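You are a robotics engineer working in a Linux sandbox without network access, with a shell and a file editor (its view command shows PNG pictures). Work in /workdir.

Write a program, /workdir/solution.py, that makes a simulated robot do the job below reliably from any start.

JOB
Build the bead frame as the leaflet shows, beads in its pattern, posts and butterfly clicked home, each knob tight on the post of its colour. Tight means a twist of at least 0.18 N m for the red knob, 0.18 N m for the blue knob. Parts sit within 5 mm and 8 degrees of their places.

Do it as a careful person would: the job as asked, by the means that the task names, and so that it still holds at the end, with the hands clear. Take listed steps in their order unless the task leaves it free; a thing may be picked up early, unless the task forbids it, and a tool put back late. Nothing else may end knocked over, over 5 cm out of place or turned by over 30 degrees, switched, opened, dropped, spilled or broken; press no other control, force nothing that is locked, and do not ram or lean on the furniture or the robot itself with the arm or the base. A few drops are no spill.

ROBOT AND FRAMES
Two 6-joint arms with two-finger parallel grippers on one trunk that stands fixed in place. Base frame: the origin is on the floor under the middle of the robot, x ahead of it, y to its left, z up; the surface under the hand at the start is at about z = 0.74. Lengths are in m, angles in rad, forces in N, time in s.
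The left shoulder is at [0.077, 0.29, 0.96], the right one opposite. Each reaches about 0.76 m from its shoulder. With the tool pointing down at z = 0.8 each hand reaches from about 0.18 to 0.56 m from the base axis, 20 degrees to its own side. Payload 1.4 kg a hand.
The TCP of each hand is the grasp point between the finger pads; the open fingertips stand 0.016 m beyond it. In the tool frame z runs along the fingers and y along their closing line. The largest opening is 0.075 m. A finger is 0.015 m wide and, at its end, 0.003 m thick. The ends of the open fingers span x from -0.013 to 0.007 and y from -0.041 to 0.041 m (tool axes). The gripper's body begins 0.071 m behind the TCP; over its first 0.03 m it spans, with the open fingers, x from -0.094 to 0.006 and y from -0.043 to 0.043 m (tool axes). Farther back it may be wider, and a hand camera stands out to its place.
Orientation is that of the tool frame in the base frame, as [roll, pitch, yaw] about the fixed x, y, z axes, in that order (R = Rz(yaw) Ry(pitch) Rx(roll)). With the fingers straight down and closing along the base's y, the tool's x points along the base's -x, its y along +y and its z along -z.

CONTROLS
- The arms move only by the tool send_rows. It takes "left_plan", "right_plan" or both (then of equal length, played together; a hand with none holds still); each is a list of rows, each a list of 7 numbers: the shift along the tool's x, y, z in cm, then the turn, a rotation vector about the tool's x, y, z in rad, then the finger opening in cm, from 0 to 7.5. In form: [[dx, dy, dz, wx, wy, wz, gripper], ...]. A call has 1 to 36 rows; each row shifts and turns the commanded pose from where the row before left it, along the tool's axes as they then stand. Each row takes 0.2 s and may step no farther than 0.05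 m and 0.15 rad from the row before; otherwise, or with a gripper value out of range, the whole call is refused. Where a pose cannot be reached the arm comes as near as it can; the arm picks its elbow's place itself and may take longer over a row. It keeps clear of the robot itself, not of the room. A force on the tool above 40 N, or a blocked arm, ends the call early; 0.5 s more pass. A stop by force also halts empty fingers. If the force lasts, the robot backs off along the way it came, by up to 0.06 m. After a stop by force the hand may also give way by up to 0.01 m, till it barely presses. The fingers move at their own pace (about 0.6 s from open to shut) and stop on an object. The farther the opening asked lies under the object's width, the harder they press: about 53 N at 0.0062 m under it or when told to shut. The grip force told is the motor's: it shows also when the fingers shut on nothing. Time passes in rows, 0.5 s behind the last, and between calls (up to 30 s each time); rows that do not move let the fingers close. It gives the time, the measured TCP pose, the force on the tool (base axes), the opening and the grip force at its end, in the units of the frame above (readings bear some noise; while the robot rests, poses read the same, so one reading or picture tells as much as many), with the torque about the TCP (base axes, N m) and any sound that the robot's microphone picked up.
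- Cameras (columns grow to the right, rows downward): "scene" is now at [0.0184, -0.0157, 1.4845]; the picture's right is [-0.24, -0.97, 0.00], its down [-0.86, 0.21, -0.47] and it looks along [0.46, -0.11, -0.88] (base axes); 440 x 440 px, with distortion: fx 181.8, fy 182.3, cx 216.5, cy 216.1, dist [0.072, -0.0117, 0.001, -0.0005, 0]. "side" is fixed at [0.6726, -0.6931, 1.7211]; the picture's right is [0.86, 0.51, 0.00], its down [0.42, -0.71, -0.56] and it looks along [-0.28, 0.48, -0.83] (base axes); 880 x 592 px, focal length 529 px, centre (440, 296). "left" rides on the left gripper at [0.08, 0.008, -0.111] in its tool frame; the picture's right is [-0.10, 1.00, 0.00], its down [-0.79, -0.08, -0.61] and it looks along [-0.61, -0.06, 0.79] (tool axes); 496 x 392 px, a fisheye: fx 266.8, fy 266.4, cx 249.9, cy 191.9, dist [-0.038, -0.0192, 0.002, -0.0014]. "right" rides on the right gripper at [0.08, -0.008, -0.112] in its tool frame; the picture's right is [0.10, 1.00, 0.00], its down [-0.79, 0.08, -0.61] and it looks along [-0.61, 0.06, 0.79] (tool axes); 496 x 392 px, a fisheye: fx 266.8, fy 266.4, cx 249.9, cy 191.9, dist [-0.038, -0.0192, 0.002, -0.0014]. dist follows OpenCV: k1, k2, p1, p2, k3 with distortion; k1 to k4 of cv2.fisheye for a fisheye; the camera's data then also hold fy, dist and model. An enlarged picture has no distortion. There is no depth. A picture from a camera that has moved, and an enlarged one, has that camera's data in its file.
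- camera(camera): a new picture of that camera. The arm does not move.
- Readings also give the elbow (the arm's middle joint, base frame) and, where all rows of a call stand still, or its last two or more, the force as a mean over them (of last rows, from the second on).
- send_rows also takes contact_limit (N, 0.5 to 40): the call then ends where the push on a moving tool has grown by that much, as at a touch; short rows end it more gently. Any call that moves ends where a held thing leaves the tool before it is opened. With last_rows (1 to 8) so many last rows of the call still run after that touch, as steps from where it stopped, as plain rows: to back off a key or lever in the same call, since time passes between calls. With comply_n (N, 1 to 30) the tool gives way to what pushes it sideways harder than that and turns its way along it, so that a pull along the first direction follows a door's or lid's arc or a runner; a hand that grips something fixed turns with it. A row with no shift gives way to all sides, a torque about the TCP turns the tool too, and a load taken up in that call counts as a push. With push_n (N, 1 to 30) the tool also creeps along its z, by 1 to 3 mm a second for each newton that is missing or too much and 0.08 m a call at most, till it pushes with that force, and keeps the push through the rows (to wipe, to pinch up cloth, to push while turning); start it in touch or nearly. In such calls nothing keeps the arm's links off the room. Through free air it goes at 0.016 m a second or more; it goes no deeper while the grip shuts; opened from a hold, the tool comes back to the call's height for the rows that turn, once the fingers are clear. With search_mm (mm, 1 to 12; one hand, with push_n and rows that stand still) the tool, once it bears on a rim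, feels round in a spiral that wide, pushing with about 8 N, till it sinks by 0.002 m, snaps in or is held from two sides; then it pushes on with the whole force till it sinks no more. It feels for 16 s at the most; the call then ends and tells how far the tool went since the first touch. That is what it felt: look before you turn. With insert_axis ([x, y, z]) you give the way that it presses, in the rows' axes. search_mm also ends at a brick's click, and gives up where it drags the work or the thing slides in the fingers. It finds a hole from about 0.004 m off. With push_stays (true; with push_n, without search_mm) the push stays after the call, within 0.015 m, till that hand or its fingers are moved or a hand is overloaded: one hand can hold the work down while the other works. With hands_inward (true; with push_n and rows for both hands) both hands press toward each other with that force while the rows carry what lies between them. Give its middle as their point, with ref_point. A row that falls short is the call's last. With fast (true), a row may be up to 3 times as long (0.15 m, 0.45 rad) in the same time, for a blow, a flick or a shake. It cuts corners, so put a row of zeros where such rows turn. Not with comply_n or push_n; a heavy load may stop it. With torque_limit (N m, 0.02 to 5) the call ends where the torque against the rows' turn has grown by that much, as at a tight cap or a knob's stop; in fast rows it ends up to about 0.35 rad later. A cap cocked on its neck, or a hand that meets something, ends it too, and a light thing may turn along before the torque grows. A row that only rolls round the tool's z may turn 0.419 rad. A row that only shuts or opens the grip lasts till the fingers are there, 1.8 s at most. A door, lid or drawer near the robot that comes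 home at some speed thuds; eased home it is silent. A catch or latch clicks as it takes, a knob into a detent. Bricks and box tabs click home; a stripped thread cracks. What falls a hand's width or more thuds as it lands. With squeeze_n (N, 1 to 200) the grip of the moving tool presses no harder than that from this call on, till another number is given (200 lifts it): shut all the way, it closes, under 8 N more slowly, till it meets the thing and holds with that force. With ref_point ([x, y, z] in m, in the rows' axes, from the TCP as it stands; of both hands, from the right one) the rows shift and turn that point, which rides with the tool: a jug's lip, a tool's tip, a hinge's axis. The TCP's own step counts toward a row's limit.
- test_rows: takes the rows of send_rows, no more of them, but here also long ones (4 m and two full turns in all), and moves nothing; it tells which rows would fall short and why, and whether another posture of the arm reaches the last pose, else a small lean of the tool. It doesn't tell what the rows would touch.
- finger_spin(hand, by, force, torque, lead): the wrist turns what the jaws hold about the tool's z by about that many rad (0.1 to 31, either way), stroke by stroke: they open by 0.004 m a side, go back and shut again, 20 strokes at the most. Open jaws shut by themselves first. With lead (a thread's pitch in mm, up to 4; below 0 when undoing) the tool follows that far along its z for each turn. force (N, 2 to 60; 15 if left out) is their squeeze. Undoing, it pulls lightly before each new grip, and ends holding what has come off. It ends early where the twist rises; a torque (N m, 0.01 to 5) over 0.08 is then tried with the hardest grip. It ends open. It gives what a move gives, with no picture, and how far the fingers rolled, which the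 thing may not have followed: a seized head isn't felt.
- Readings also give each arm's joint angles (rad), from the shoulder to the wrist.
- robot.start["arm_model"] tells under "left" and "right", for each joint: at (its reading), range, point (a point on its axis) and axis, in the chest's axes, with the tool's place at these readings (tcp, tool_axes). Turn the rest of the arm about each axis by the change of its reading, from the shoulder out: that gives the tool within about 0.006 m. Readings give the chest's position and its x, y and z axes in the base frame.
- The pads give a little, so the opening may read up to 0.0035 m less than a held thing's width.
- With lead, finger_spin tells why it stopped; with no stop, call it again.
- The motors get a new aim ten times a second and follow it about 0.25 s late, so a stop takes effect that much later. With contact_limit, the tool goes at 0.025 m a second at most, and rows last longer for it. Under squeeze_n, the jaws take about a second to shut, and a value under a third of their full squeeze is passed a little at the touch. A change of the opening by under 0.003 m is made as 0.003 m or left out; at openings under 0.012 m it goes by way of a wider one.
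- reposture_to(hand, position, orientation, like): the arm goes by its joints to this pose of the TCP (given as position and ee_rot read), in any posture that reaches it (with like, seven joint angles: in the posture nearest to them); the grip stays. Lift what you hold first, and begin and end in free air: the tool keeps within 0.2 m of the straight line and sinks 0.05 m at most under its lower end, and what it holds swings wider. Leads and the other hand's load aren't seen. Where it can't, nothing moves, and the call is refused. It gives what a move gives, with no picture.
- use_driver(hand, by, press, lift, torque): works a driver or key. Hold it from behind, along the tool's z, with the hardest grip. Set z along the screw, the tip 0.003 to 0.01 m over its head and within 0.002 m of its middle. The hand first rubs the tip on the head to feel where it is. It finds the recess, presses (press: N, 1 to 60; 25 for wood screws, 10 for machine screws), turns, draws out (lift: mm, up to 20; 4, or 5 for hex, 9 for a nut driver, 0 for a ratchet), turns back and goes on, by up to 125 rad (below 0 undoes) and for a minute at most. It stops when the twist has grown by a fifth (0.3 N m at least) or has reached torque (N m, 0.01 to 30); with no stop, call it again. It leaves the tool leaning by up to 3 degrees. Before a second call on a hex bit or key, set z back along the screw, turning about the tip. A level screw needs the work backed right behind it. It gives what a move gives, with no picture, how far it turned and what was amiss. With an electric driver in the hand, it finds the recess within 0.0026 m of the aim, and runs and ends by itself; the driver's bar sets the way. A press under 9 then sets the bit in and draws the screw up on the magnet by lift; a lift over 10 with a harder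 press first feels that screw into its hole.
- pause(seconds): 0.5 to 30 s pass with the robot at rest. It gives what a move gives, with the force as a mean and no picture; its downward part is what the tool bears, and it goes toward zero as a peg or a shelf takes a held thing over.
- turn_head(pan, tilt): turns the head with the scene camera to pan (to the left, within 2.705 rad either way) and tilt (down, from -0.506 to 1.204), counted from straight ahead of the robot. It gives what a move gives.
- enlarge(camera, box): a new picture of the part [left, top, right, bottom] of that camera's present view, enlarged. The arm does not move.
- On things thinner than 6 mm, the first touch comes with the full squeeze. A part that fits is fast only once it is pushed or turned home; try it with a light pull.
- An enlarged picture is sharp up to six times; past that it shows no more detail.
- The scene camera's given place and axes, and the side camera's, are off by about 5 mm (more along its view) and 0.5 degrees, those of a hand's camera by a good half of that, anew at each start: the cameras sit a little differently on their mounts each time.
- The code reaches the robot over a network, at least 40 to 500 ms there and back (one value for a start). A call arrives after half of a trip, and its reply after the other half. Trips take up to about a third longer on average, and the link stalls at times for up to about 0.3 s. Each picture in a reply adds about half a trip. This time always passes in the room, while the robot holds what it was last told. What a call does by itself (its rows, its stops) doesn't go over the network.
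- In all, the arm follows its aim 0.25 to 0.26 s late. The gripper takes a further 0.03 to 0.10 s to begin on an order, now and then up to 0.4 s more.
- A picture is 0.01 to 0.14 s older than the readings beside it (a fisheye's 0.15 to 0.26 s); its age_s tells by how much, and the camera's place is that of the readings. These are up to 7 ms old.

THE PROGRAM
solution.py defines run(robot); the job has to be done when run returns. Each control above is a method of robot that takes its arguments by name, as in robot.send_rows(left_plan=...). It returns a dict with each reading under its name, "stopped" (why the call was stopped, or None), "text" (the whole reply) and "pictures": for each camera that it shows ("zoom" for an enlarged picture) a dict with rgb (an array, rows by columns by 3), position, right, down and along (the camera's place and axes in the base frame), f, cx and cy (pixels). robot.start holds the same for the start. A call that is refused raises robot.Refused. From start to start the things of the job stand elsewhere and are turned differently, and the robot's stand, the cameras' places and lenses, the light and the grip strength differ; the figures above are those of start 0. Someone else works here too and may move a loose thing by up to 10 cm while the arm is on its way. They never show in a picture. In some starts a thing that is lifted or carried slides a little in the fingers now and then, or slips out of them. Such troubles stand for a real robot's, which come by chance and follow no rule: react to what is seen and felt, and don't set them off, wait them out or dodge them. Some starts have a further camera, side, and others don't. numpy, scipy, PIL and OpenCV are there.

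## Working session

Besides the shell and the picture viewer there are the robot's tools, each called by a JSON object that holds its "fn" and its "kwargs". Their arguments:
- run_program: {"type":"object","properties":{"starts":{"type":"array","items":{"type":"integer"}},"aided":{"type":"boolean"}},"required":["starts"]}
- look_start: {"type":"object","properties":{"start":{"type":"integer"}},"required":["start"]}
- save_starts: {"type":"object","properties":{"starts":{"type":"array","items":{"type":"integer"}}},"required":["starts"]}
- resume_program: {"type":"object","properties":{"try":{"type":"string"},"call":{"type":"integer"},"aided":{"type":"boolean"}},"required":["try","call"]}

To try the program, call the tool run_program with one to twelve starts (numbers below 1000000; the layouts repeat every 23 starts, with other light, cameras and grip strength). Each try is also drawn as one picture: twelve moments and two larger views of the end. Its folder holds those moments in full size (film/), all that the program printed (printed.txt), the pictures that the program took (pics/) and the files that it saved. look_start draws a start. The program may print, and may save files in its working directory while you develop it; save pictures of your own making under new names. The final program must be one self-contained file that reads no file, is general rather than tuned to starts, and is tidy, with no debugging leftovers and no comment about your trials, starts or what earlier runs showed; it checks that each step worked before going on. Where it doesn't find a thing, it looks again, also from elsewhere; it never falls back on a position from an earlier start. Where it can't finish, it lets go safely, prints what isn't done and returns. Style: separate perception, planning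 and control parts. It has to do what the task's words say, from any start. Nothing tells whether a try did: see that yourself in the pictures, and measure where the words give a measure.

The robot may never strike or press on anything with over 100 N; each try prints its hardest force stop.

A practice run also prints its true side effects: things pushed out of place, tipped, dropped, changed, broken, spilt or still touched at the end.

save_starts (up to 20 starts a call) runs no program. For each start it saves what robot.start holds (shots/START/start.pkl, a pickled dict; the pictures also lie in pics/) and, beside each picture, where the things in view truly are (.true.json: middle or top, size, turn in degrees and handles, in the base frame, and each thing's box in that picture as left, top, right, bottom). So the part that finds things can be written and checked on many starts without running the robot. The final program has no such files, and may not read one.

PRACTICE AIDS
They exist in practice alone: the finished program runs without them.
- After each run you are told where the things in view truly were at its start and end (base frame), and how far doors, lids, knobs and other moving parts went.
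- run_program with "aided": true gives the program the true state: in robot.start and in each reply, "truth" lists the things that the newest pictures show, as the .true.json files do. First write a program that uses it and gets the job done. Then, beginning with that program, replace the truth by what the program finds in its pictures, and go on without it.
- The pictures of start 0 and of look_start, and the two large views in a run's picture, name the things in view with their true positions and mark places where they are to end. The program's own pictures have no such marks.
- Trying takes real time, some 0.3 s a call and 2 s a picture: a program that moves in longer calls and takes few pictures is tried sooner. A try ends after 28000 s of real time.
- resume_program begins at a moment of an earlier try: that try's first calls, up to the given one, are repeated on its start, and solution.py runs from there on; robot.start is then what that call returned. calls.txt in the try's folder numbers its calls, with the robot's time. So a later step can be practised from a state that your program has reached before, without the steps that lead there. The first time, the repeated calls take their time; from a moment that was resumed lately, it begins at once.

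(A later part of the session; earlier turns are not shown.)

{"fn": "run_program", "kwargs": {"starts": [49,48,66,59]}}

```text
start 49: the program ran to its end; ended at 537 s after 369 calls; force stops 0; side effects: bf rod0 is still touched; picture: runs/035_start49/film.png
truly, at the start (base frame, m): frame base middle [0.488, -0.017, 0.762], turned 98.0 degrees; wooden rod middle [0.668, 0.382, 0.827], turned -153.0 degrees; wooden rod middle [0.697, 0.324, 0.827], turned -153.0 degrees; wooden rod middle [0.727, 0.266, 0.827], turned -153.0 degrees; ball bead middle [0.326, 0.005, 0.757], turned -149.0 degrees; ball bead middle [0.451, 0.474, 0.757], turned 8.0 degrees; ball bead middle [0.435, 0.389, 0.757], turned 85.0 degrees; cube bead middle [0.52, 0.416, 0.757], turned 6.0 degrees; cube bead middle [0.351, 0.266, 0.757], turned 168.0 degrees; cube bead middle [0.3, -0.088, 0.757], turned -104.0 degrees; drum bead middle [0.298, 0.173, 0.757], turned -86.0 degrees; drum bead middle [0.414, 0.302, 0.757], turned -174.0 degrees; drum bead middle [0.379, 0.497, 0.757], turned -129.0 degrees; top rail middle [0.345, -0.296, 0.754], turned -91.0 degrees; red post middle [0.555, -0.284, 0.843], turned -106.0 degrees; red knob middle [0.267, -0.169, 0.75], turned 67.0 degrees
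truly, at the end (base frame, m): frame base middle [0.331, 0.007, 0.762], turned 90.0 degrees; wooden rod middle [0.292, 0.388, 1.002], turned -143.0 degrees; wooden rod middle [0.7, 0.303, 0.827], turned -153.0 degrees; wooden rod middle [0.727, 0.246, 0.827], turned -153.0 degrees; ball bead middle [0.503, 0.301, 0.757], turned -32.0 degrees; ball bead middle [0.451, 0.474, 0.757], turned 8.0 degrees; ball bead middle [0.435, 0.389, 0.757], turned 85.0 degrees; cube bead middle [0.52, 0.416, 0.757], turned 6.0 degrees; cube bead middle [0.351, 0.266, 0.757], turned 168.0 degrees; cube bead middle [0.362, 0.38, 0.757], turned 0.0 degrees; drum bead middle [0.419, -0.359, 0.757], turned -85.0 degrees; drum bead middle [0.414, 0.302, 0.757], turned -174.0 degrees; drum bead middle [0.379, 0.497, 0.757], turned -129.0 degrees; top rail middle [0.337, -0.379, 0.754], turned 90.0 degrees; red post middle [0.555, -0.284, 0.843], turned -106.0 degrees; red knob middle [0.419, -0.438, 0.75], turned -71.0 degrees
Giving up: the same step has failed again and again.
Not built in: rod, rod, rod, ball, cube, drum, drum, ball, cube, cube, drum, ball, red post, blue post, rail, red knob, blue knob, butterfly.

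start 48: the program ran to its end; ended at 1688 s after 1400 calls; force stops 0; side effects: none; picture: runs/035_start48/film.png
truly, at the start (base frame, m): frame base middle [0.397, -0.229, 0.762], turned -3.0 degrees; wooden rod middle [0.515, 0.044, 0.827], turned -170.0 degrees; wooden rod middle [0.526, -0.02, 0.827], turned -170.0 degrees; wooden rod middle [0.537, -0.084, 0.827], turned -170.0 degrees; ball bead middle [0.323, -0.059, 0.757], turned -130.0 degrees; ball bead middle [0.241, -0.101, 0.757], turned -122.0 degrees; ball bead middle [0.425, 0.229, 0.757], turned -168.0 degrees; cube bead middle [0.254, 0.199, 0.757], turned -141.0 degrees; cube bead middle [0.563, 0.207, 0.757], turned 59.0 degrees; cube bead middle [0.43, 0.056, 0.757], turned -93.0 degrees; drum bead middle [0.421, 0.116, 0.757], turned 86.0 degrees; drum bead middle [0.317, 0.091, 0.757], turned -46.0 degrees; drum bead middle [0.343, 0.193, 0.757], turned -90.0 degrees; top rail middle [0.288, -0.575, 0.754], turned -73.0 degrees; red post middle [0.429, -0.578, 0.843], turned -75.0 degrees; red knob middle [0.48, -0.386, 0.75], turned 78.0 degrees
truly, at the end (base frame, m): frame base middle [0.384, -0.297, 0.762], turned -91.0 degrees; wooden rod middle [0.384, -0.361, 0.842], turned -147.0 degrees; wooden rod middle [0.385, -0.297, 0.842], turned -170.0 degrees; wooden rod middle [0.385, -0.233, 0.842], turned 123.0 degrees; ball bead middle [0.385, -0.296, 0.836], turned 4.0 degrees; ball bead middle [0.384, -0.361, 0.871], turned -121.0 degrees; ball bead middle [0.385, -0.233, 0.801], turned 62.0 degrees; cube bead middle [0.384, -0.362, 0.836], turned -1.0 degrees; cube bead middle [0.384, -0.232, 0.871], turned 0.0 degrees; cube bead middle [0.384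, -0.297, 0.801], turned 179.0 degrees; drum bead middle [0.385, -0.361, 0.801], turned 170.0 degrees; drum bead middle [0.384, -0.297, 0.871], turned -136.0 degrees; drum bead middle [0.386, -0.232, 0.836], turned 144.0 degrees; top rail middle [0.385, -0.296, 0.926], turned -91.0 degrees; red post middle [0.386, -0.162, 0.858], turned -91.0 degrees; red knob middle [0.386, -0.162, 0.951], turned 24.0 degrees
Giving up: the same step has failed again and again.
Not built in: butterfly.

start 66: the program ran to its end; ended at 1691 s after 1621 calls; force stops 0; side effects: none; picture: runs/035_start66/film.png
truly, at the start (base frame, m): frame base middle [0.5, -0.005, 0.762], turned -90.0 degrees; wooden rod middle [0.607, 0.411, 0.827], turned 171.0 degrees; wooden rod middle [0.597, 0.346, 0.827], turned 171.0 degrees; wooden rod middle [0.588, 0.282, 0.827], turned 171.0 degrees; ball bead middle [0.451, 0.318, 0.757], turned 86.0 degrees; ball bead middle [0.364, -0.069, 0.757], turned 80.0 degrees; ball bead middle [0.387, 0.459, 0.757], turned 127.0 degrees; cube bead middle [0.355, 0.159, 0.757], turned -163.0 degrees; cube bead middle [0.499, 0.494, 0.757], turned 139.0 degrees; cube bead middle [0.378, 0.019, 0.757], turned -82.0 degrees; drum bead middle [0.326, 0.246, 0.757], turned -24.0 degrees; drum bead middle [0.413, 0.246, 0.757], turned 10.0 degrees; drum bead middle [0.495, 0.212, 0.757], turned -67.0 degrees; top rail middle [0.313, -0.279, 0.754], turned -81.0 degrees; red post middle [0.662, -0.277, 0.843], turned -94.0 degrees; red knob middle [0.523, -0.234, 0.75], turned 168.0 degrees
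truly, at the end (base frame, m): frame base middle [0.346, 0.004, 0.762], turned -91.0 degrees; wooden rod middle [0.345, -0.06, 0.842], turned 39.0 degrees; wooden rod middle [0.346, 0.004, 0.842], turned 54.0 degrees; wooden rod middle [0.347, 0.068, 0.842], turned 36.0 degrees; ball bead middle [0.346, 0.003, 0.836], turned 84.0 degrees; ball bead middle [0.347, 0.068, 0.801], turned 32.0 degrees; ball bead middle [0.345, -0.06, 0.871], turned -33.0 degrees; cube bead middle [0.346, 0.003, 0.801], turned 179.0 degrees; cube bead middle [0.348, 0.068, 0.871], turned 89.0 degrees; cube bead middle [0.346, -0.06, 0.836], turned -91.0 degrees; drum bead middle [0.346, -0.06, 0.801], turned 165.0 degrees; drum bead middle [0.347, 0.004, 0.871], turned 11.0 degrees; drum bead middle [0.347, 0.067, 0.836], turned -88.0 degrees; top rail middle [0.346, 0.005, 0.926], turned 89.0 degrees; red post middle [0.348, 0.139, 0.858], turned -91.0 degrees; red knob middle [0.348, 0.139, 0.951], turned -88.0 degrees
The bead frame is built.

start 59: the program ran to its end; ended at 1247 s after 937 calls; force stops 0; side effects: none; picture: runs/035_start59/film.png
truly, at the start (base frame, m): frame base middle [0.521, -0.108, 0.762], turned -90.0 degrees; wooden rod middle [0.641, 0.274, 0.827], turned -160.0 degrees; wooden rod middle [0.664, 0.213, 0.827], turned -160.0 degrees; wooden rod middle [0.686, 0.152, 0.827], turned -160.0 degrees; ball bead middle [0.387, -0.065, 0.757], turned 73.0 degrees; ball bead middle [0.523, 0.109, 0.757], turned -71.0 degrees; ball bead middle [0.467, 0.262, 0.757], turned 96.0 degrees; cube bead middle [0.335, 0.349, 0.757], turned 37.0 degrees; cube bead middle [0.389, 0.264, 0.757], turned 87.0 degrees; cube bead middle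 [0.449, 0.373, 0.757], turned 119.0 degrees; drum bead middle [0.309, -0.071, 0.757], turned 22.0 degrees; drum bead middle [0.342, 0.089, 0.757], turned -144.0 degrees; drum bead middle [0.463, 0.195, 0.757], turned -158.0 degrees; top rail middle [0.363, -0.33, 0.754], turned -83.0 degrees; red post middle [0.589, -0.373, 0.843], turned -91.0 degrees; red knob middle [0.277, -0.3, 0.75], turned 25.0 degrees
truly, at the end (base frame, m): frame base middle [0.322, 0.049, 0.762], turned -90.0 degrees; wooden rod middle [0.322, 0.113, 0.842], turned 98.0 degrees; wooden rod middle [0.322, 0.049, 0.842], turned 101.0 degrees; wooden rod middle [0.322, -0.014, 0.842], turned -169.0 degrees; ball bead middle [0.323, 0.113, 0.801], turned 12.0 degrees; ball bead middle [0.322, 0.048, 0.836], turned 134.0 degrees; ball bead middle [0.323, -0.014, 0.871], turned 96.0 degrees; cube bead middle [0.322, 0.113, 0.871], turned 0.0 degrees; cube bead middle [0.322, 0.048, 0.801], turned 90.0 degrees; cube bead middle [0.322, -0.013, 0.836], turned 90.0 degrees; drum bead middle [0.323, 0.05, 0.871], turned -161.0 degrees; drum bead middle [0.322, -0.015, 0.801], turned 19.0 degrees; drum bead middle [0.323, 0.114, 0.836], turned -158.0 degrees; top rail middle [0.322, 0.049, 0.926], turned 90.0 degrees; red post middle [0.322, 0.184, 0.858], turned 0.0 degrees; red knob middle [0.277, -0.3, 0.75], turned 25.0 degrees
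Giving up: the same step has failed again and again.
Not built in: red knob, blue knob, butterfly.
```

```bash
cd /workdir; for s in 49 48 66 59; do echo == $s; grep "Trouble\|calibrated\|LEARN\|real\|Error\|gone" runs/035_start$s/log.txt | cut -c1-250 | awk '!/gone \[\] new \[\] missing \[\]/' | head -24; done
```

```text
== 49
[52 102s]   calibrated 13 ('left', [0.1, -0.0, -0.3, -3.7, 0.4, 1.1], [-15.0, -1.0, 5.0]) ('right', [-0.3, -0.4, -0.8, -4.9, 0.2, -3.1], [-22.0, 7.0, -1.0])
[243 401s]   calibrated 20 ('left', [0.4, -0.1, -0.4, -3.6, 0.5, 1.4], [-15.0, 0.0, 3.0]) ('right', [-0.0, -0.3, -0.2, -5.4, 0.4, -3.1], [-23.0, 5.0, 1.0])
[272 439s] PRINT Trouble: the frame is not where it was seen.
[282 446s]   gone [('rod', [0.714, 0.33, 0.827]), ('rod', [0.741, 0.271, 0.827])] new [('rod', [0.704, 0.304, 0.827], 0, np.float64(1.01)), ('rod', [0.727, 0.246, 0.827], 0, np.float64(0.99))] missing [] base [0.3306 0.0063] 90.2
[290 458s] PRINT Trouble: the frame is not where it was seen.
[309 476s] PRINT Trouble: the frame is not where it was seen.
[329 494s] PRINT Trouble: the frame is not where it was seen.
[347 511s] PRINT Trouble: the frame is not where it was seen.
[365 529s] PRINT Trouble: the frame is not where it was seen.
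[368 529s] PRINT Trouble: there is no place to put the rod.
[369 536s] real 426 cpu 97
== 48
[54 89s]   calibrated 13 ('left', [-0.0, -0.2, -0.3, -1.1, 0.6, -0.8], [-4.0, -2.0, -0.0]) ('right', [0.1, -0.2, -0.3, 1.9, 1.2, 0.5], [10.0, 3.0, -2.0])
[63 96s]   gone [] new [('blue post', [0.447, -0.64, 0.842], 0, np.float64(0.96))] missing [] base [ 0.3976 -0.2296] -2.5
[116 181s]   calibrated 20 ('left', [0.0, -0.0, -0.3, -1.1, 0.6, -0.7], [-4.0, -2.0, -1.0]) ('right', [0.1, 0.2, -0.3, 1.9, 1.2, 0.5], [10.0, 2.0, -3.0])
[848 949s] LEARNED [-0.0129  0.1815  0.3603]
[1082 1262s] PRINT Trouble: the blue knob is not where it was seen.
[1092 1267s]   gone [('blue knob', [0.564, -0.57, 0.749])] new [('blue knob', [0.64, -0.53, 0.75], 0, np.float64(0.9))] missing [] base [ 0.3784 -0.291 ] -93.2
[1329 1607s] PRINT Trouble: the butterfly is not where it was seen.
[1343 1622s] PRINT Trouble: the butterfly is not where it was seen.
[1357 1637s] PRINT Trouble: the butterfly is not where it was seen.
[1371 1653s] PRINT Trouble: the butterfly is not where it was seen.
[1385 1668s] PRINT Trouble: the butterfly is not where it was seen.
[1399 1683s] PRINT Trouble: the butterfly is not where it was seen.
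[1400 1688s] real 1671 cpu 187
== 66
[54 83s]   calibrated 13 ('left', [-0.4, -0.4, 0.1, 2.1, -2.6, 1.6], [13.0, 7.0, -4.0]) ('right', [0.2, -0.0, -0.0, 0.1, 1.8, 1.7], [5.0, 2.0, 2.0])
[215 280s]   calibrated 20 ('left', [-0.3, -0.3, 0.3, 1.9, -2.6, 1.7], [13.0, 8.0, -4.0]) ('right', [0.6, -0.1, 0.0, 0.5, 1.9, 2.0], [6.0, 0.0, 1.0])
[311 361s] LEARNED [-0.4821 -0.4296 -1.0423]
[751 774s] LEARNED [ 2.7706  0.0879 -3.9644]
[759 779s] PRINT Trouble: the frame is not where it was seen.
[769 784s]   gone [('blue knob', [0.427, -0.306, 0.75])] new [('blue knob', [0.504, -0.349, 0.75], 0, np.float64(0.98))] missing [] base [0.3322 0.005 ] -90.3
[796 805s] LEARNED [-1.3744 -0.0416  1.8582]
[803 809s] PRINT Trouble: the frame is not where it was seen.
[821 821s] PRINT Trouble: the frame is not where it was seen.
[913 896s] LEARNED [-0.4023 -0.0162  0.6202]
[1621 1690s] real 1717 cpu 186
== 59
[52 95s]   calibrated 13 ('left', [-0.1, -0.3, -0.6, -1.0, -1.3, -0.5], [-4.0, 3.0, -3.0]) ('right', [0.6, -0.7, -0.8, 0.1, 1.5, -0.1], [-2.0, 1.0, -7.0])
[204 360s]   calibrated 20 ('left', [-0.0, -0.1, -0.3, -1.2, -1.4, -0.4], [-4.0, 4.0, -2.0]) ('right', [0.6, -0.4, -0.8, -0.2, 1.5, 0.0], [-5.0, 0.0, -5.0])
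[294 461s] LEARNED [-0.7769 -2.3571 -3.0729]
[887 1150s] PRINT Trouble: there is no clear way for the left arm.
[897 1169s] PRINT Trouble: there is no clear way for the left arm.
[907 1189s] PRINT Trouble: there is no clear way for the left arm.
[917 1208s] PRINT Trouble: there is no clear way for the left arm.
[927 1228s] PRINT Trouble: there is no clear way for the left arm.
[937 1247s] PRINT Trouble: there is no clear way for the left arm.
[937 1247s] real 991 cpu 236
```

```bash
cd /workdir && ls && wc -l src/*.py && ls runs | tail -5
```

```text
build.sh
dev
pics
runs
shots
solution.py
src
start0
survey.py
   144 src/a_geometry.py
   143 src/b_parts.py
   194 src/c_robot.py
   390 src/d_vision.py
   265 src/e_survey.py
   454 src/f_planning.py
   201 src/g_control.py
   317 src/h_workshop.py
   385 src/i_job.py
  2493 total
034_start0
035_start48
035_start49
035_start59
035_start66
```

```bash
cd /workdir && cat src/a_geometry.py src/b_parts.py src/c_robot.py
```

```text
"""Builds the bead frame with a two-armed robot.

The file has these parts: geometry, the shapes of the parts, the model of the robot,
perception, planning, control, and the job itself.
"""
import functools
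import itertools

import cv2
import numpy as np
from scipy.linalg import eigh
from scipy.optimize import least_squares
from scipy.sparse.csgraph import dijkstra
from scipy.spatial import ConvexHull
from scipy.spatial.transform import Rotation

# ======================================================================================
# Geometry. A pose is a 4 x 4 matrix; lengths are in metres and angles in radians.
# ======================================================================================

TABLE = 0.74
X, Y, Z = np.eye(3)
DEG = np.pi / 180


def frame(position=(0, 0, 0), axes=np.eye(3)):
    pose = np.eye(4)
    pose[:3, :3] = axes
    pose[:3, 3] = position
    return pose


def shift(x=0.0, y=0.0, z=0.0):
    return frame((x, y, z))


def turn(vector):
    return frame(axes=cv2.Rodrigues(np.asarray(vector, float))[0])


def flat(x, y, yaw, z=TABLE):
    """An upright pose."""
    return shift(x, y, z) @ turn(Z * yaw)


def inverse(pose):
    return frame(-pose[:3, :3].T @ pose[:3, 3], pose[:3, :3].T)


def apply(pose, points):
    return points @ np.swapaxes(pose[..., :3, :3], -1, -2) + (
        pose[:3, 3] if pose.ndim == 2 else pose[..., None, :3, 3])


def rotation_vector(axes):
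    return Rotation.from_matrix(axes).as_rotvec()


def nudged(pose, step):
    """The pose shifted by step[:3] and turned about its origin by step[3:], in outer axes."""
    return frame(pose[:3, 3] + step[:3], turn(step[3:])[:3, :3] @ pose[:3, :3])


def difference(pose, origin):
    """The step that nudges origin to pose."""
    return np.r_[pose[:3, 3] - origin[:3, 3], rotation_vector(pose[:3, :3] @ origin[:3, :3].T)]


def gap(a, b):
    """The distance and the angle between two poses."""
    step = difference(a, b)
    return np.linalg.norm(step[:3]), np.linalg.norm(step[3:])


def between(a, b, count):
    """Evenly spaced poses after a, ending at b."""
    step = difference(b, a)
    return np.array([nudged(a, step * (i + 1) / count) for i in range(count)])


def unit(vector):
    return vector / np.linalg.norm(vector, axis=-1, keepdims=True)


def heading(pose):
    return np.arctan2(pose[1, 0], pose[0, 0])


def level(pose):
    """The upright pose on the table under this one."""
    return flat(*pose[:2, 3], heading(pose))


def lean(pose):
    return np.arccos(np.clip(pose[2, 2], -1, 1))


FACETS = unit(np.array([d for d in itertools.product((1, 0, -1), repeat=3) if d > (0, 0, 0)], float))


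class Solid:
    """A convex body: exact corners for outlines, and 26 bounding planes for distances and rays."""

    def __init__(self, corners, colour=None):
        self.corners = np.asarray(corners, float)
        self.colour = colour
        reach = self.corners @ FACETS.T
        self.low, self.high = reach.min(0), reach.max(0)
        self.bounds = np.array(list(itertools.product(*zip(self.corners.min(0), self.corners.max(0)))))

    def distance(self, points):
        reach = points @ FACETS.T
        return np.maximum(reach - self.high, self.low - reach).max(-1)

    def hides(self, eye, points, grow):
        start, run = FACETS @ eye, (points - eye) @ FACETS.T + 1e-12
        a, b = (self.low - grow - start) / run, (self.high + grow - start) / run
        enter, leave = np.minimum(a, b).max(1), np.maximum(a, b).min(1)
        return (enter < leave) & (enter < 1) & (leave > 0)


def block(centre, size, colour=None, rounding=0.0):
    signs = np.array(list(itertools.product((-1, 1), repeat=3)))
    bulge = rounding * FACETS[(FACETS >= 0).all(1)] if rounding else np.zeros((1, 3))
    return Solid(np.vstack([centre + s * (np.array(size) / 2 - rounding + bulge) for s in signs]), colour)


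def turned(profile, colour=None, centre=(0, 0, 0), sides=40):
    """A body of revolution about z; the profile lists (radius, height)."""
    angles = np.arange(sides) * 2 * np.pi / sides
    rings = [np.c_[r * np.cos(angles), r * np.sin(angles), np.full(sides, z)] for r, z in profile]
    return Solid(np.vstack(rings) + centre, colour)


def skin(solids, spacing):
    """Points on the surface of the solids, about one for each cell of the given size."""
    points = [solid.corners for solid in solids]
    for solid in solids:
        for triangle in solid.corners[ConvexHull(solid.corners).simplices]:
            n = int(1.5 * np.linalg.norm(triangle - np.roll(triangle, 1, 0), axis=1).max() / spacing) + 1
            i, j = np.triu_indices(n + 1)
            points.append(np.c_[i, j - i, n - j] / n @ triangle)
    points = np.vstack(points)
    return points[np.unique(np.round(points / spacing), axis=0, return_index=True)[1]]
# ======================================================================================
# The parts. Each has its origin at the middle of its foot, z up, x along its length.
# ======================================================================================

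ROD_PLACES = (-0.064, 0.0, 0.064)       # along the base, from its red end
POST_PLACES = {"red": -0.135, "blue": 0.135}
BASE_TOP, BEAD_HEIGHT, ROD_LENGTH, ROD_DEPTH = 0.044, 0.035, 0.162, 0.023
TENON, POST_TOP, STUD_TOP, RAIL_HEIGHT, KNOB_HEIGHT, PEG = 0.022, 0.149, 0.189, 0.028, 0.021, 0.014
STAND_TOP = 0.030
STAND_DEPTH = {"rod": 0.024, "red post": TENON, "blue post": TENON, "butterfly": PEG}
BEAD_COLOURS = {"ball": "red", "cube": "yellow", "drum": "green"}


class Shape:
    """What is known about one kind of part.

    holes: (centre, outward axis, radius) of the dark openings.
    pinches: (point, closing axis, width, cost) of the ways to hold it.
    order: how many equal places it has in a full turn about z; two_ended: alike upside down.
    rests: the turns under which it lies still on the table.
    marks: flat dark openings whose outlines show in close-ups.
    """

    def __init__(self, solids, holes=(), pinches=(), order=1, two_ended=False, rests=((0, 0, 0),), marks=()):
        self.solids, self.holes, self.pinches, self.order = solids, holes, pinches, order
        self.details = solids + list(marks)
        self.corners = np.vstack([solid.corners for solid in solids])
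        self.centre = (self.corners.min(0) + self.corners.max(0)) / 2
        self.radius = np.linalg.norm(self.corners - self.centre, axis=1).max()
        self.tall = self.centre[2] > 0.05
        self.skin = skin(solids, 0.008) if pinches else None
        flips = [np.eye(4)] + [shift(z=2 * self.centre[2]) @ turn(X * np.pi)] * two_ended
        self.twins = np.array([flip @ turn(Z * 2 * np.pi * i / order) for flip in flips for i in range(order)])
        self.rests = []
        for vector in rests:
            pose = turn(np.array(vector) * DEG) @ frame(-self.centre)
            self.rests.append(shift(z=-apply(pose, self.corners)[:, 2].min()) @ pose)


def across(count, height, width, cost=0.0):
    """Pinches through the z axis, evenly spread over a half turn."""
    return [(Z * height, np.array([np.cos(a), np.sin(a), 0]), width, cost) for a in np.arange(count) * np.pi / count]


def along_bar(places, height, width):
    return [(np.array([x, 0, height]), Y, width, 12 * abs(x)) for x in places]


def bead_shape(solid, width, order):
    bore = [(Z * BEAD_HEIGHT, Z, 0.0065), (Z * 0, -Z, 0.0065)]
    pinches = across(min(order // 2, 12), BEAD_HEIGHT / 2, width) + across(min(order // 2, 12), 0.025, width, 1.0)
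    pinches += [(np.array([0, 0, BEAD_HEIGHT / 2]), Z, BEAD_HEIGHT, 3.0)]
    return Shape([solid], bore, pinches, order, True, [(0, 0, 0), (0, 90, 0)])


def post_shape(colour):
    solids = [block(Z * (TENON + POST_TOP) / 2, (0.026, 0.026, POST_TOP - TENON), colour, 0.003),
              block(Z * TENON / 2, (0.018, 0.018, TENON)),
              turned([(0.004, POST_TOP), (0.004, STUD_TOP)], sides=12)]
    pinches = across(2, 0.136, 0.026) + across(2, 0.120, 0.026, 0.3) + across(2, 0.095, 0.026, 0.6)
    return Shape(solids, (), pinches, 4, rests=[(0, 90, 0)])


def knob_shape(colour):
    heights = (0.0076, KNOB_HEIGHT)
    angles = np.linspace(-13, 13, 5) * DEG
    lobe = (0.0166 + 0.0011 * np.cos(8 * angles)) * np.exp(1j * angles)
    lobes = [Solid([(p.real, p.imag, z) for p in np.r_[lobe, -lobe] * 1j ** (i / 2) for z in heights], colour)
             for i in range(4)]
    solids = [turned([(0.0158, z) for z in heights], colour)] + lobes + [turned([(0.009, 0), (0.009, 0.0076)], sides=12)]
    return Shape(solids, [(Z * 0, -Z, 0.004)], across(12, 0.015, 0.034), 8, rests=[(0, 0, 0), (180, 0, 0), (0, 90, 0)])


def butterfly_shape():
    def wing(middle, long, short, slope, side):
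        angles = np.arange(20) * np.pi / 10
        rim = middle + (long * np.cos(angles) + 1j * short * np.sin(angles)) * np.exp(1j * slope * DEG)
        return Solid([(side * p.real, y, PEG + p.imag) for p in rim for y in (-0.0054, 0.0054)], "purple")

    ovals = [(0.0193 + 0.0373j, 0.0148, 0.0104, 43), (0.0136 + 0.0149j, 0.0131, 0.0112, -52)]
    solids = [wing(*oval, side) for oval in ovals for side in (-1, 1)]
    solids += [block(Z * (PEG + 0.0195), (0.010, 0.015, 0.039), None, 0.003), block(Z * PEG / 2, (0.014, 0.008, PEG))]
    pinches = [(Z * (PEG + 0.028), Y, 0.015, 0.0), (Z * (PEG + 0.040), X, 0.064, 1.0)]
    return Shape(solids, (), pinches, 2, rests=[(90, 0, 0)])


def make_shapes():
    ball = [(np.sqrt(0.0215 ** 2 - z * z), z + BEAD_HEIGHT / 2) for z in 0.0215 * np.sin(np.linspace(-0.951, 0.951, 13))]
    drum = [(0.019, 0), (0.021, 0.002), (0.021, 0.033), (0.019, BEAD_HEIGHT)]
    rod = [(0.004, 0), (0.005, 0.001), (0.005, ROD_LENGTH - 0.001), (0.004, ROD_LENGTH)]
    feet = [block((x, 0, 0.006), (0.048, 0.15, 0.012), colour, 0.0035) for colour, x in POST_PLACES.items()]
    rail_holes = [(np.array([x, 0, RAIL_HEIGHT]), Z, 0.004) for x in (-0.135, 0, 0.135)]
    rail_marks = [turned([(0.0045, RAIL_HEIGHT)], "dark", X * x, 20) for x in POST_PLACES.values()]
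    rail_marks += [block(Z * RAIL_HEIGHT, (0.0145, 0.0085, 0), "dark")]
    shapes = {
        "base": Shape([block(Z * 0.028, (0.34, 0.05, 0.032), "wood", 0.002)] + feet,
                      pinches=along_bar((0, -0.03, 0.03, -0.06, 0.06), 0.033, 0.05)),
        "stand": Shape([block(Z * STAND_TOP / 2, (0.21, 0.06, STAND_TOP), "wood")],
                       pinches=along_bar((0, -0.03, 0.03), 0.021, 0.06), order=2),
        "rail": Shape([block(Z * RAIL_HEIGHT / 2, (0.316, 0.04, RAIL_HEIGHT), "wood")], rail_holes,
                      along_bar((0, -0.03, 0.03, -0.06, 0.06), 0.019, 0.04), 2,
                      rests=[(0, 0, 0), (90, 0, 0), (180, 0, 0)], marks=rail_marks),
        "rod": Shape([turned(rod, "wood", sides=24)], (),
                     [pinch for z, cost in ((0.112, 0), (0.081, 0.3), (0.05, 0)) for pinch in across(12, z, 0.010, cost)],
                     24, True, [(0, 90, 0)]),
        "ball": bead_shape(turned(ball, "red"), 0.043, 24),
        "drum": bead_shape(turned(drum, "green"), 0.042, 24),
        "cube": bead_shape(block(Z * BEAD_HEIGHT / 2, (BEAD_HEIGHT,) * 3, "yellow", 0.003), BEAD_HEIGHT, 4),
        "butterfly": butterfly_shape(),
    }
    for colour in POST_PLACES:
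        shapes[colour + " post"] = post_shape(colour)
        shapes[colour + " knob"] = knob_shape(colour)
    return shapes


SHAPES = make_shapes()
KIT = {"base": 1, "rail": 1, "stand": 2, "red post": 1, "blue post": 1, "butterfly": 1, "rod": 3,
       "cube": 3, "drum": 3, "ball": 3, "red knob": 1, "blue knob": 1}

SHEET = (0.420, 0.297)                   # the leaflet leans back on a prop; x points into it
SHEET_POSE = shift(z=0.005) @ turn(Y * 30 * DEG)
SHAPES["leaflet"] = Shape([Solid([(x, y * SHEET[0] / 2, z) for x, z in ((0, 0), (0, 0.005), (0.149, 0.263), (0.19, 0))
                                  for y in (-1, 1)])])


class Thing:
    """A part on the table, in a hand, or built in (then seat is its pose on the base)."""

    def __init__(self, kind, pose):
        self.kind, self.shape, self.pose, self.seat = kind, SHAPES[kind], pose, None
        self.merit, self.failed_grasps = 1.0, []

    @property
    def centre(self):
        return apply(self.pose, self.shape.centre)

    def bodies(self):
        return [(self.pose, solid) for solid in self.shape.solids]


def bodies_of(things):
    return [body for thing in things for body in thing.bodies()]
# ======================================================================================
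# The model of the robot.
# ======================================================================================

SIDES = {"left": -1, "right": 1}
DOWN = np.diag([-1.0, 1.0, -1.0])
UPPER_ARM, FOREARM, WRIST_DROP = 0.264, np.array([0.245, 0, 0.06]), 0.074
STRAIGHT = np.arctan2(FOREARM[2], FOREARM[0])        # the elbow's angle when the arm is stretched out
WRIST_TO_TCP = np.array([0.044, 0, 0.1663])
JOINT_RANGE = np.array([[-1.7, 1.7], [-0.6, 2.059], [0.30, 2.6], [-1.536, 1.536], [0.035, 3.107], [-2.059, 2.059]])
STIFFNESS = np.array([400, 400, 400, 11, 11, 9])     # of the joints, in N m per radian
PARKED = np.array([-1.6, -0.1, 1.75, 1.4, 1.57, 0.0])
WAITING = np.array([-0.35, -0.05, 1.7, 1.2, 1.57, 0.0])
HEAD = (-0.15, 1.0)                      # pan and tilt that show the whole table
HOME = np.array([0.0, 0.26, 1.64, 1.24, 1.57, 0.0])
WIDEST = 0.075
CAMERA_PLACE = np.array([0.08, 0, -0.111])


def shoulder(hand):
    return np.array([0.06, -0.3 * SIDES[hand], 0.96])


def spins(axis, angles):
    """Rotation matrices about the x, y or z axis (0, 1, 2) for an array of angles."""
    i, j = (axis + 1) % 3, (axis + 2) % 3
    axes = np.zeros(np.shape(angles) + (3, 3))
    axes[..., axis, axis] = 1
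    axes[..., i, i] = axes[..., j, j] = np.cos(angles)
    axes[..., j, i] = np.sin(angles)
    axes[..., i, j] = -np.sin(angles)
    return axes


def forward(hand, joints):
    """Tool poses for joint angles, and the places of the shoulder, elbow, forearm's end, wrist and wrist motor."""
    side, q = SIDES[hand], np.moveaxis(np.asarray(joints, float), -1, 0)
    plane = spins(2, side * q[0])
    root = shoulder(hand) + 0.02 * plane[..., 0]
    elbow = root + UPPER_ARM * (plane @ spins(1, q[1]))[..., 2]
    end = elbow + plane @ spins(1, q[1] + q[2] - np.pi / 2) @ FOREARM
    link = plane @ spins(1, q[1] + q[2] + q[3] - np.pi)
    wrist = end - WRIST_DROP * link[..., 2]
    tool = np.zeros(q.shape[1:] + (4, 4))
    tool[..., :3, :3] = link @ spins(0, side * (np.pi / 2 - q[4])) @ spins(2, -side * q[5]) @ DOWN
    tool[..., :3, 3] = wrist + tool[..., :3, :3] @ WRIST_TO_TCP
    tool[..., 3, 3] = 1
    return tool, (root, elbow, end, wrist, wrist + 0.065 * link[..., 0])


def solve_joints(hand, tools):
    """Joint angles for tool poses; out of reach, the elbow comes out straight and so out of range."""
    side = SIDES[hand]
    wrist = tools[..., :3, 3] - tools[..., :3, :3] @ WRIST_TO_TCP - shoulder(hand)
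    azimuth = np.arctan2(wrist[..., 1], wrist[..., 0])
    m = spins(2, -azimuth) @ tools[..., :3, :3] @ DOWN
    pitch = np.arctan2(m[..., 0, 2], m[..., 2, 2])
    roll = -np.arcsin(np.clip(m[..., 1, 2], -1, 1))
    yaw = np.arctan2(m[..., 1, 0], m[..., 1, 1])
    out = np.hypot(wrist[..., 0], wrist[..., 1]) - 0.02 + WRIST_DROP * np.sin(pitch)
    up = wrist[..., 2] + WRIST_DROP * np.cos(pitch)
    length = np.linalg.norm(FOREARM)
    bend = np.arccos(np.clip((out ** 2 + up ** 2 - UPPER_ARM ** 2 - length ** 2) / (2 * UPPER_ARM * length), -1, 1))
    lift = np.arctan2(out, up) - np.arctan2(length * np.sin(bend), UPPER_ARM + length * np.cos(bend))
    elbow = bend + STRAIGHT
    return np.stack([side * azimuth, lift, elbow, pitch + np.pi - lift - elbow, np.pi / 2 - side * roll, -side * yaw], -1)


def gravity_torques(hand, joints):
    """Rough torques of the arm's own weight about the three pitch joints, which bend under them."""
    tool, (root, elbow, end, wrist, _) = forward(hand, joints)
    outward = spins(2, SIDES[hand] * np.asarray(joints)[..., 0])[..., 0]
    masses = [(1.2, (root + elbow) / 2), (1.0, (elbow + end) / 2), (0.45, (end + wrist) / 2),
              (1.05, wrist + 0.05 * tool[..., :3, 2])]
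    return np.stack([sum(9.81 * mass * ((place - pivot) * outward).sum(-1) for mass, place in masses[i:])
                     for i, pivot in enumerate((root, elbow, end))], -1)


def joint_effects(hand, joints):
    """The tool's nudge for a radian of each joint, as rows."""
    side, (tool, (root, elbow, end, wrist, motor)) = SIDES[hand], forward(hand, joints)
    sideways = spins(2, side * joints[..., 0])[..., 1]
    axes = np.stack([0 * root + side * Z, *[sideways] * 3, -side * unit(motor - wrist), side * tool[..., :3, 2]], -2)
    levers = tool[..., None, :3, 3] - np.stack([0 * root + shoulder(hand), root, elbow, end, wrist, wrist], -2)
    return np.concatenate([np.cross(axes, levers), axes], -1)


def joint_rates(hand, joints, velocity):
    """The joints' rates that shift the tool with this velocity, damped where the elbow is nearly straight."""
    effects = joint_effects(hand, joints)
    normal = effects @ np.swapaxes(effects, -1, -2) + 1e-4 * np.eye(6)
    return np.linalg.solve(normal, (effects[..., :3] @ velocity)[..., None])[..., 0]


class ArmModel:
    """The true arm, and how it differs from its readings.

    The errors are the joints' offsets and bending, the camera's mount, a shift of the tool and a tilt of the
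    arm's root. The shift acts through the joints, and counts from what makes the readings right in the home posture.
    """

    EXPECTED = np.r_[np.zeros(6), 0.0015, 0.0025, 0.006, np.zeros(11)]
    DOUBT = np.r_[0.01, 0.015, 0.015, 0.045, 0.03, 0.045, 0.001, 0.0015, 0.003,
                  [0.0025] * 3, [0.004] * 3, [0.002] * 3, 0.01, 0.01]

    def __init__(self, hand, mount):
        self.hand, self.given_mount = hand, mount
        self.set_errors(self.EXPECTED)

    def set_errors(self, errors):
        self.errors, self.mount = errors, nudged(self.given_mount, errors[9:15])
        self.root = frame(shoulder(self.hand)) @ turn(np.r_[errors[18:], 0]) @ frame(-shoulder(self.hand))
        self.shift = errors[15:18] + (forward(self.hand, HOME)[0] - self.tool(self.bent(HOME)))[:3, 3]

    def bent(self, read):
        joints = read + self.errors[:6]
        joints[..., 1:4] += self.errors[6:9] * gravity_torques(self.hand, read)
        return joints

    def true_joints(self, read):
        joints = self.bent(read)
        return joints + joint_rates(self.hand, joints, self.shift)

    def rough_reading(self, joints):
        return solve_joints(self.hand, frame(-self.shift) @ forward(self.hand, joints)[0]) - self.errors[:6]

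    def reading(self, joints):
        """The tool poses that are read in these true postures."""
        read = self.rough_reading(joints)
        for _ in range(10):
            read[..., 2] = np.maximum(read[..., 2], STRAIGHT + 0.15)
            read = read + 0.8 * (joints - self.true_joints(read))
        return forward(self.hand, read)[0]

    def tool(self, joints):
        return self.root @ forward(self.hand, joints)[0]

    def solve(self, tools):
        return solve_joints(self.hand, inverse(self.root) @ tools)

    def slack(self, joints):
        """How far the nearest joint is from the end of its range, truly or by its reading.

        A shift toward the shoulder keeps the true elbow from getting straight.
        """
        read = self.rough_reading(joints)
        elbow = 3.4 * (read[..., 2] + self.errors[2] - STRAIGHT - 0.707 * (joints[..., 2] - STRAIGHT)) - 0.1
        margins = np.minimum(np.minimum(joints, read) - JOINT_RANGE[:, 0], JOINT_RANGE[:, 1] - np.maximum(joints, read))
        return np.minimum(margins.min(-1), np.minimum(elbow, read[..., 2] - STRAIGHT - 0.17))

    def reach(self, points):
        """The level distance of points from the shoulder, counting what the shift takes from the arm's length."""
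        ways = np.asarray(points)[..., :2] - shoulder(self.hand)[:2]
        return np.linalg.norm(ways, axis=-1) + np.maximum(0, -2 * unit(ways) @ self.shift[:2])


FINGER = [(0.006, 0.016, 0.003), (-0.008, 0.016, 0.003), (0.006, -0.008, 0.006), (-0.028, -0.008, 0.006),
          (0.006, -0.035, 0.017), (-0.050, -0.035, 0.017), (0.006, -0.052, 0.029), (-0.075, -0.052, 0.029),
          (0.006, -0.066, 0.029), (-0.094, -0.066, 0.029), (-0.094, -0.060, 0.029)]      # x, z, thickness
PALM = [block((-0.044, 0, -0.076), (0.100, 0.090, 0.028)),
        turned([(0.031, -0.17), (0.031, -0.09)], centre=(-0.044, 0, 0), sides=12)]


def gripper_solids(opening):
    """The fingers, the palm and the motor in the tool frame."""
    fingers = []
    for side in (-1, 1):
        for part in (FINGER[:4], FINGER[2:]):
            fingers.append(Solid([(x, side * (opening / 2 + y), z) for x, z, thickness in part for y in (0, thickness)]))
    return fingers + PALM


def camera_solids(hand):
    """The hand's camera and its bracket in the tool frame."""
    y = -0.008 * SIDES[hand]
    return [block((0.03, y / 2, -0.115), (0.09, 0.014, 0.010)), block((0.086, y, -0.116), (0.028, 0.024, 0.028))]


def arm_bodies(model, joints, opening):
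    """The links and the gripper of an arm in this posture."""
    points = apply(model.root, np.array(forward(model.hand, joints)[1]))
    bodies = [(model.tool(joints), solid) for solid in gripper_solids(opening) + camera_solids(model.hand)]
        axis, length = unit(b - a), np.linalg.norm(b - a)
        side = unit(np.cross(axis, (1, 2, 3)))
        bodies.append((frame(a, np.c_[side, np.cross(axis, side), axis]), turned([(0.05, -0.04), (0.05, length + 0.04)], sides=8)))
    return bodies


def trunk_bodies(hand):
    """The platform, the head's pole and this arm's own root."""
    solids = [block((0.03, 0, 0.86), (0.24, 0.85, 0.07)), block((-0.02, 0, 1.2), (0.08, 0.08, 0.7)),
              block(shoulder(hand), (0.10, 0.10, 0.14))]
    return [(np.eye(4), solid) for solid in solids]
```

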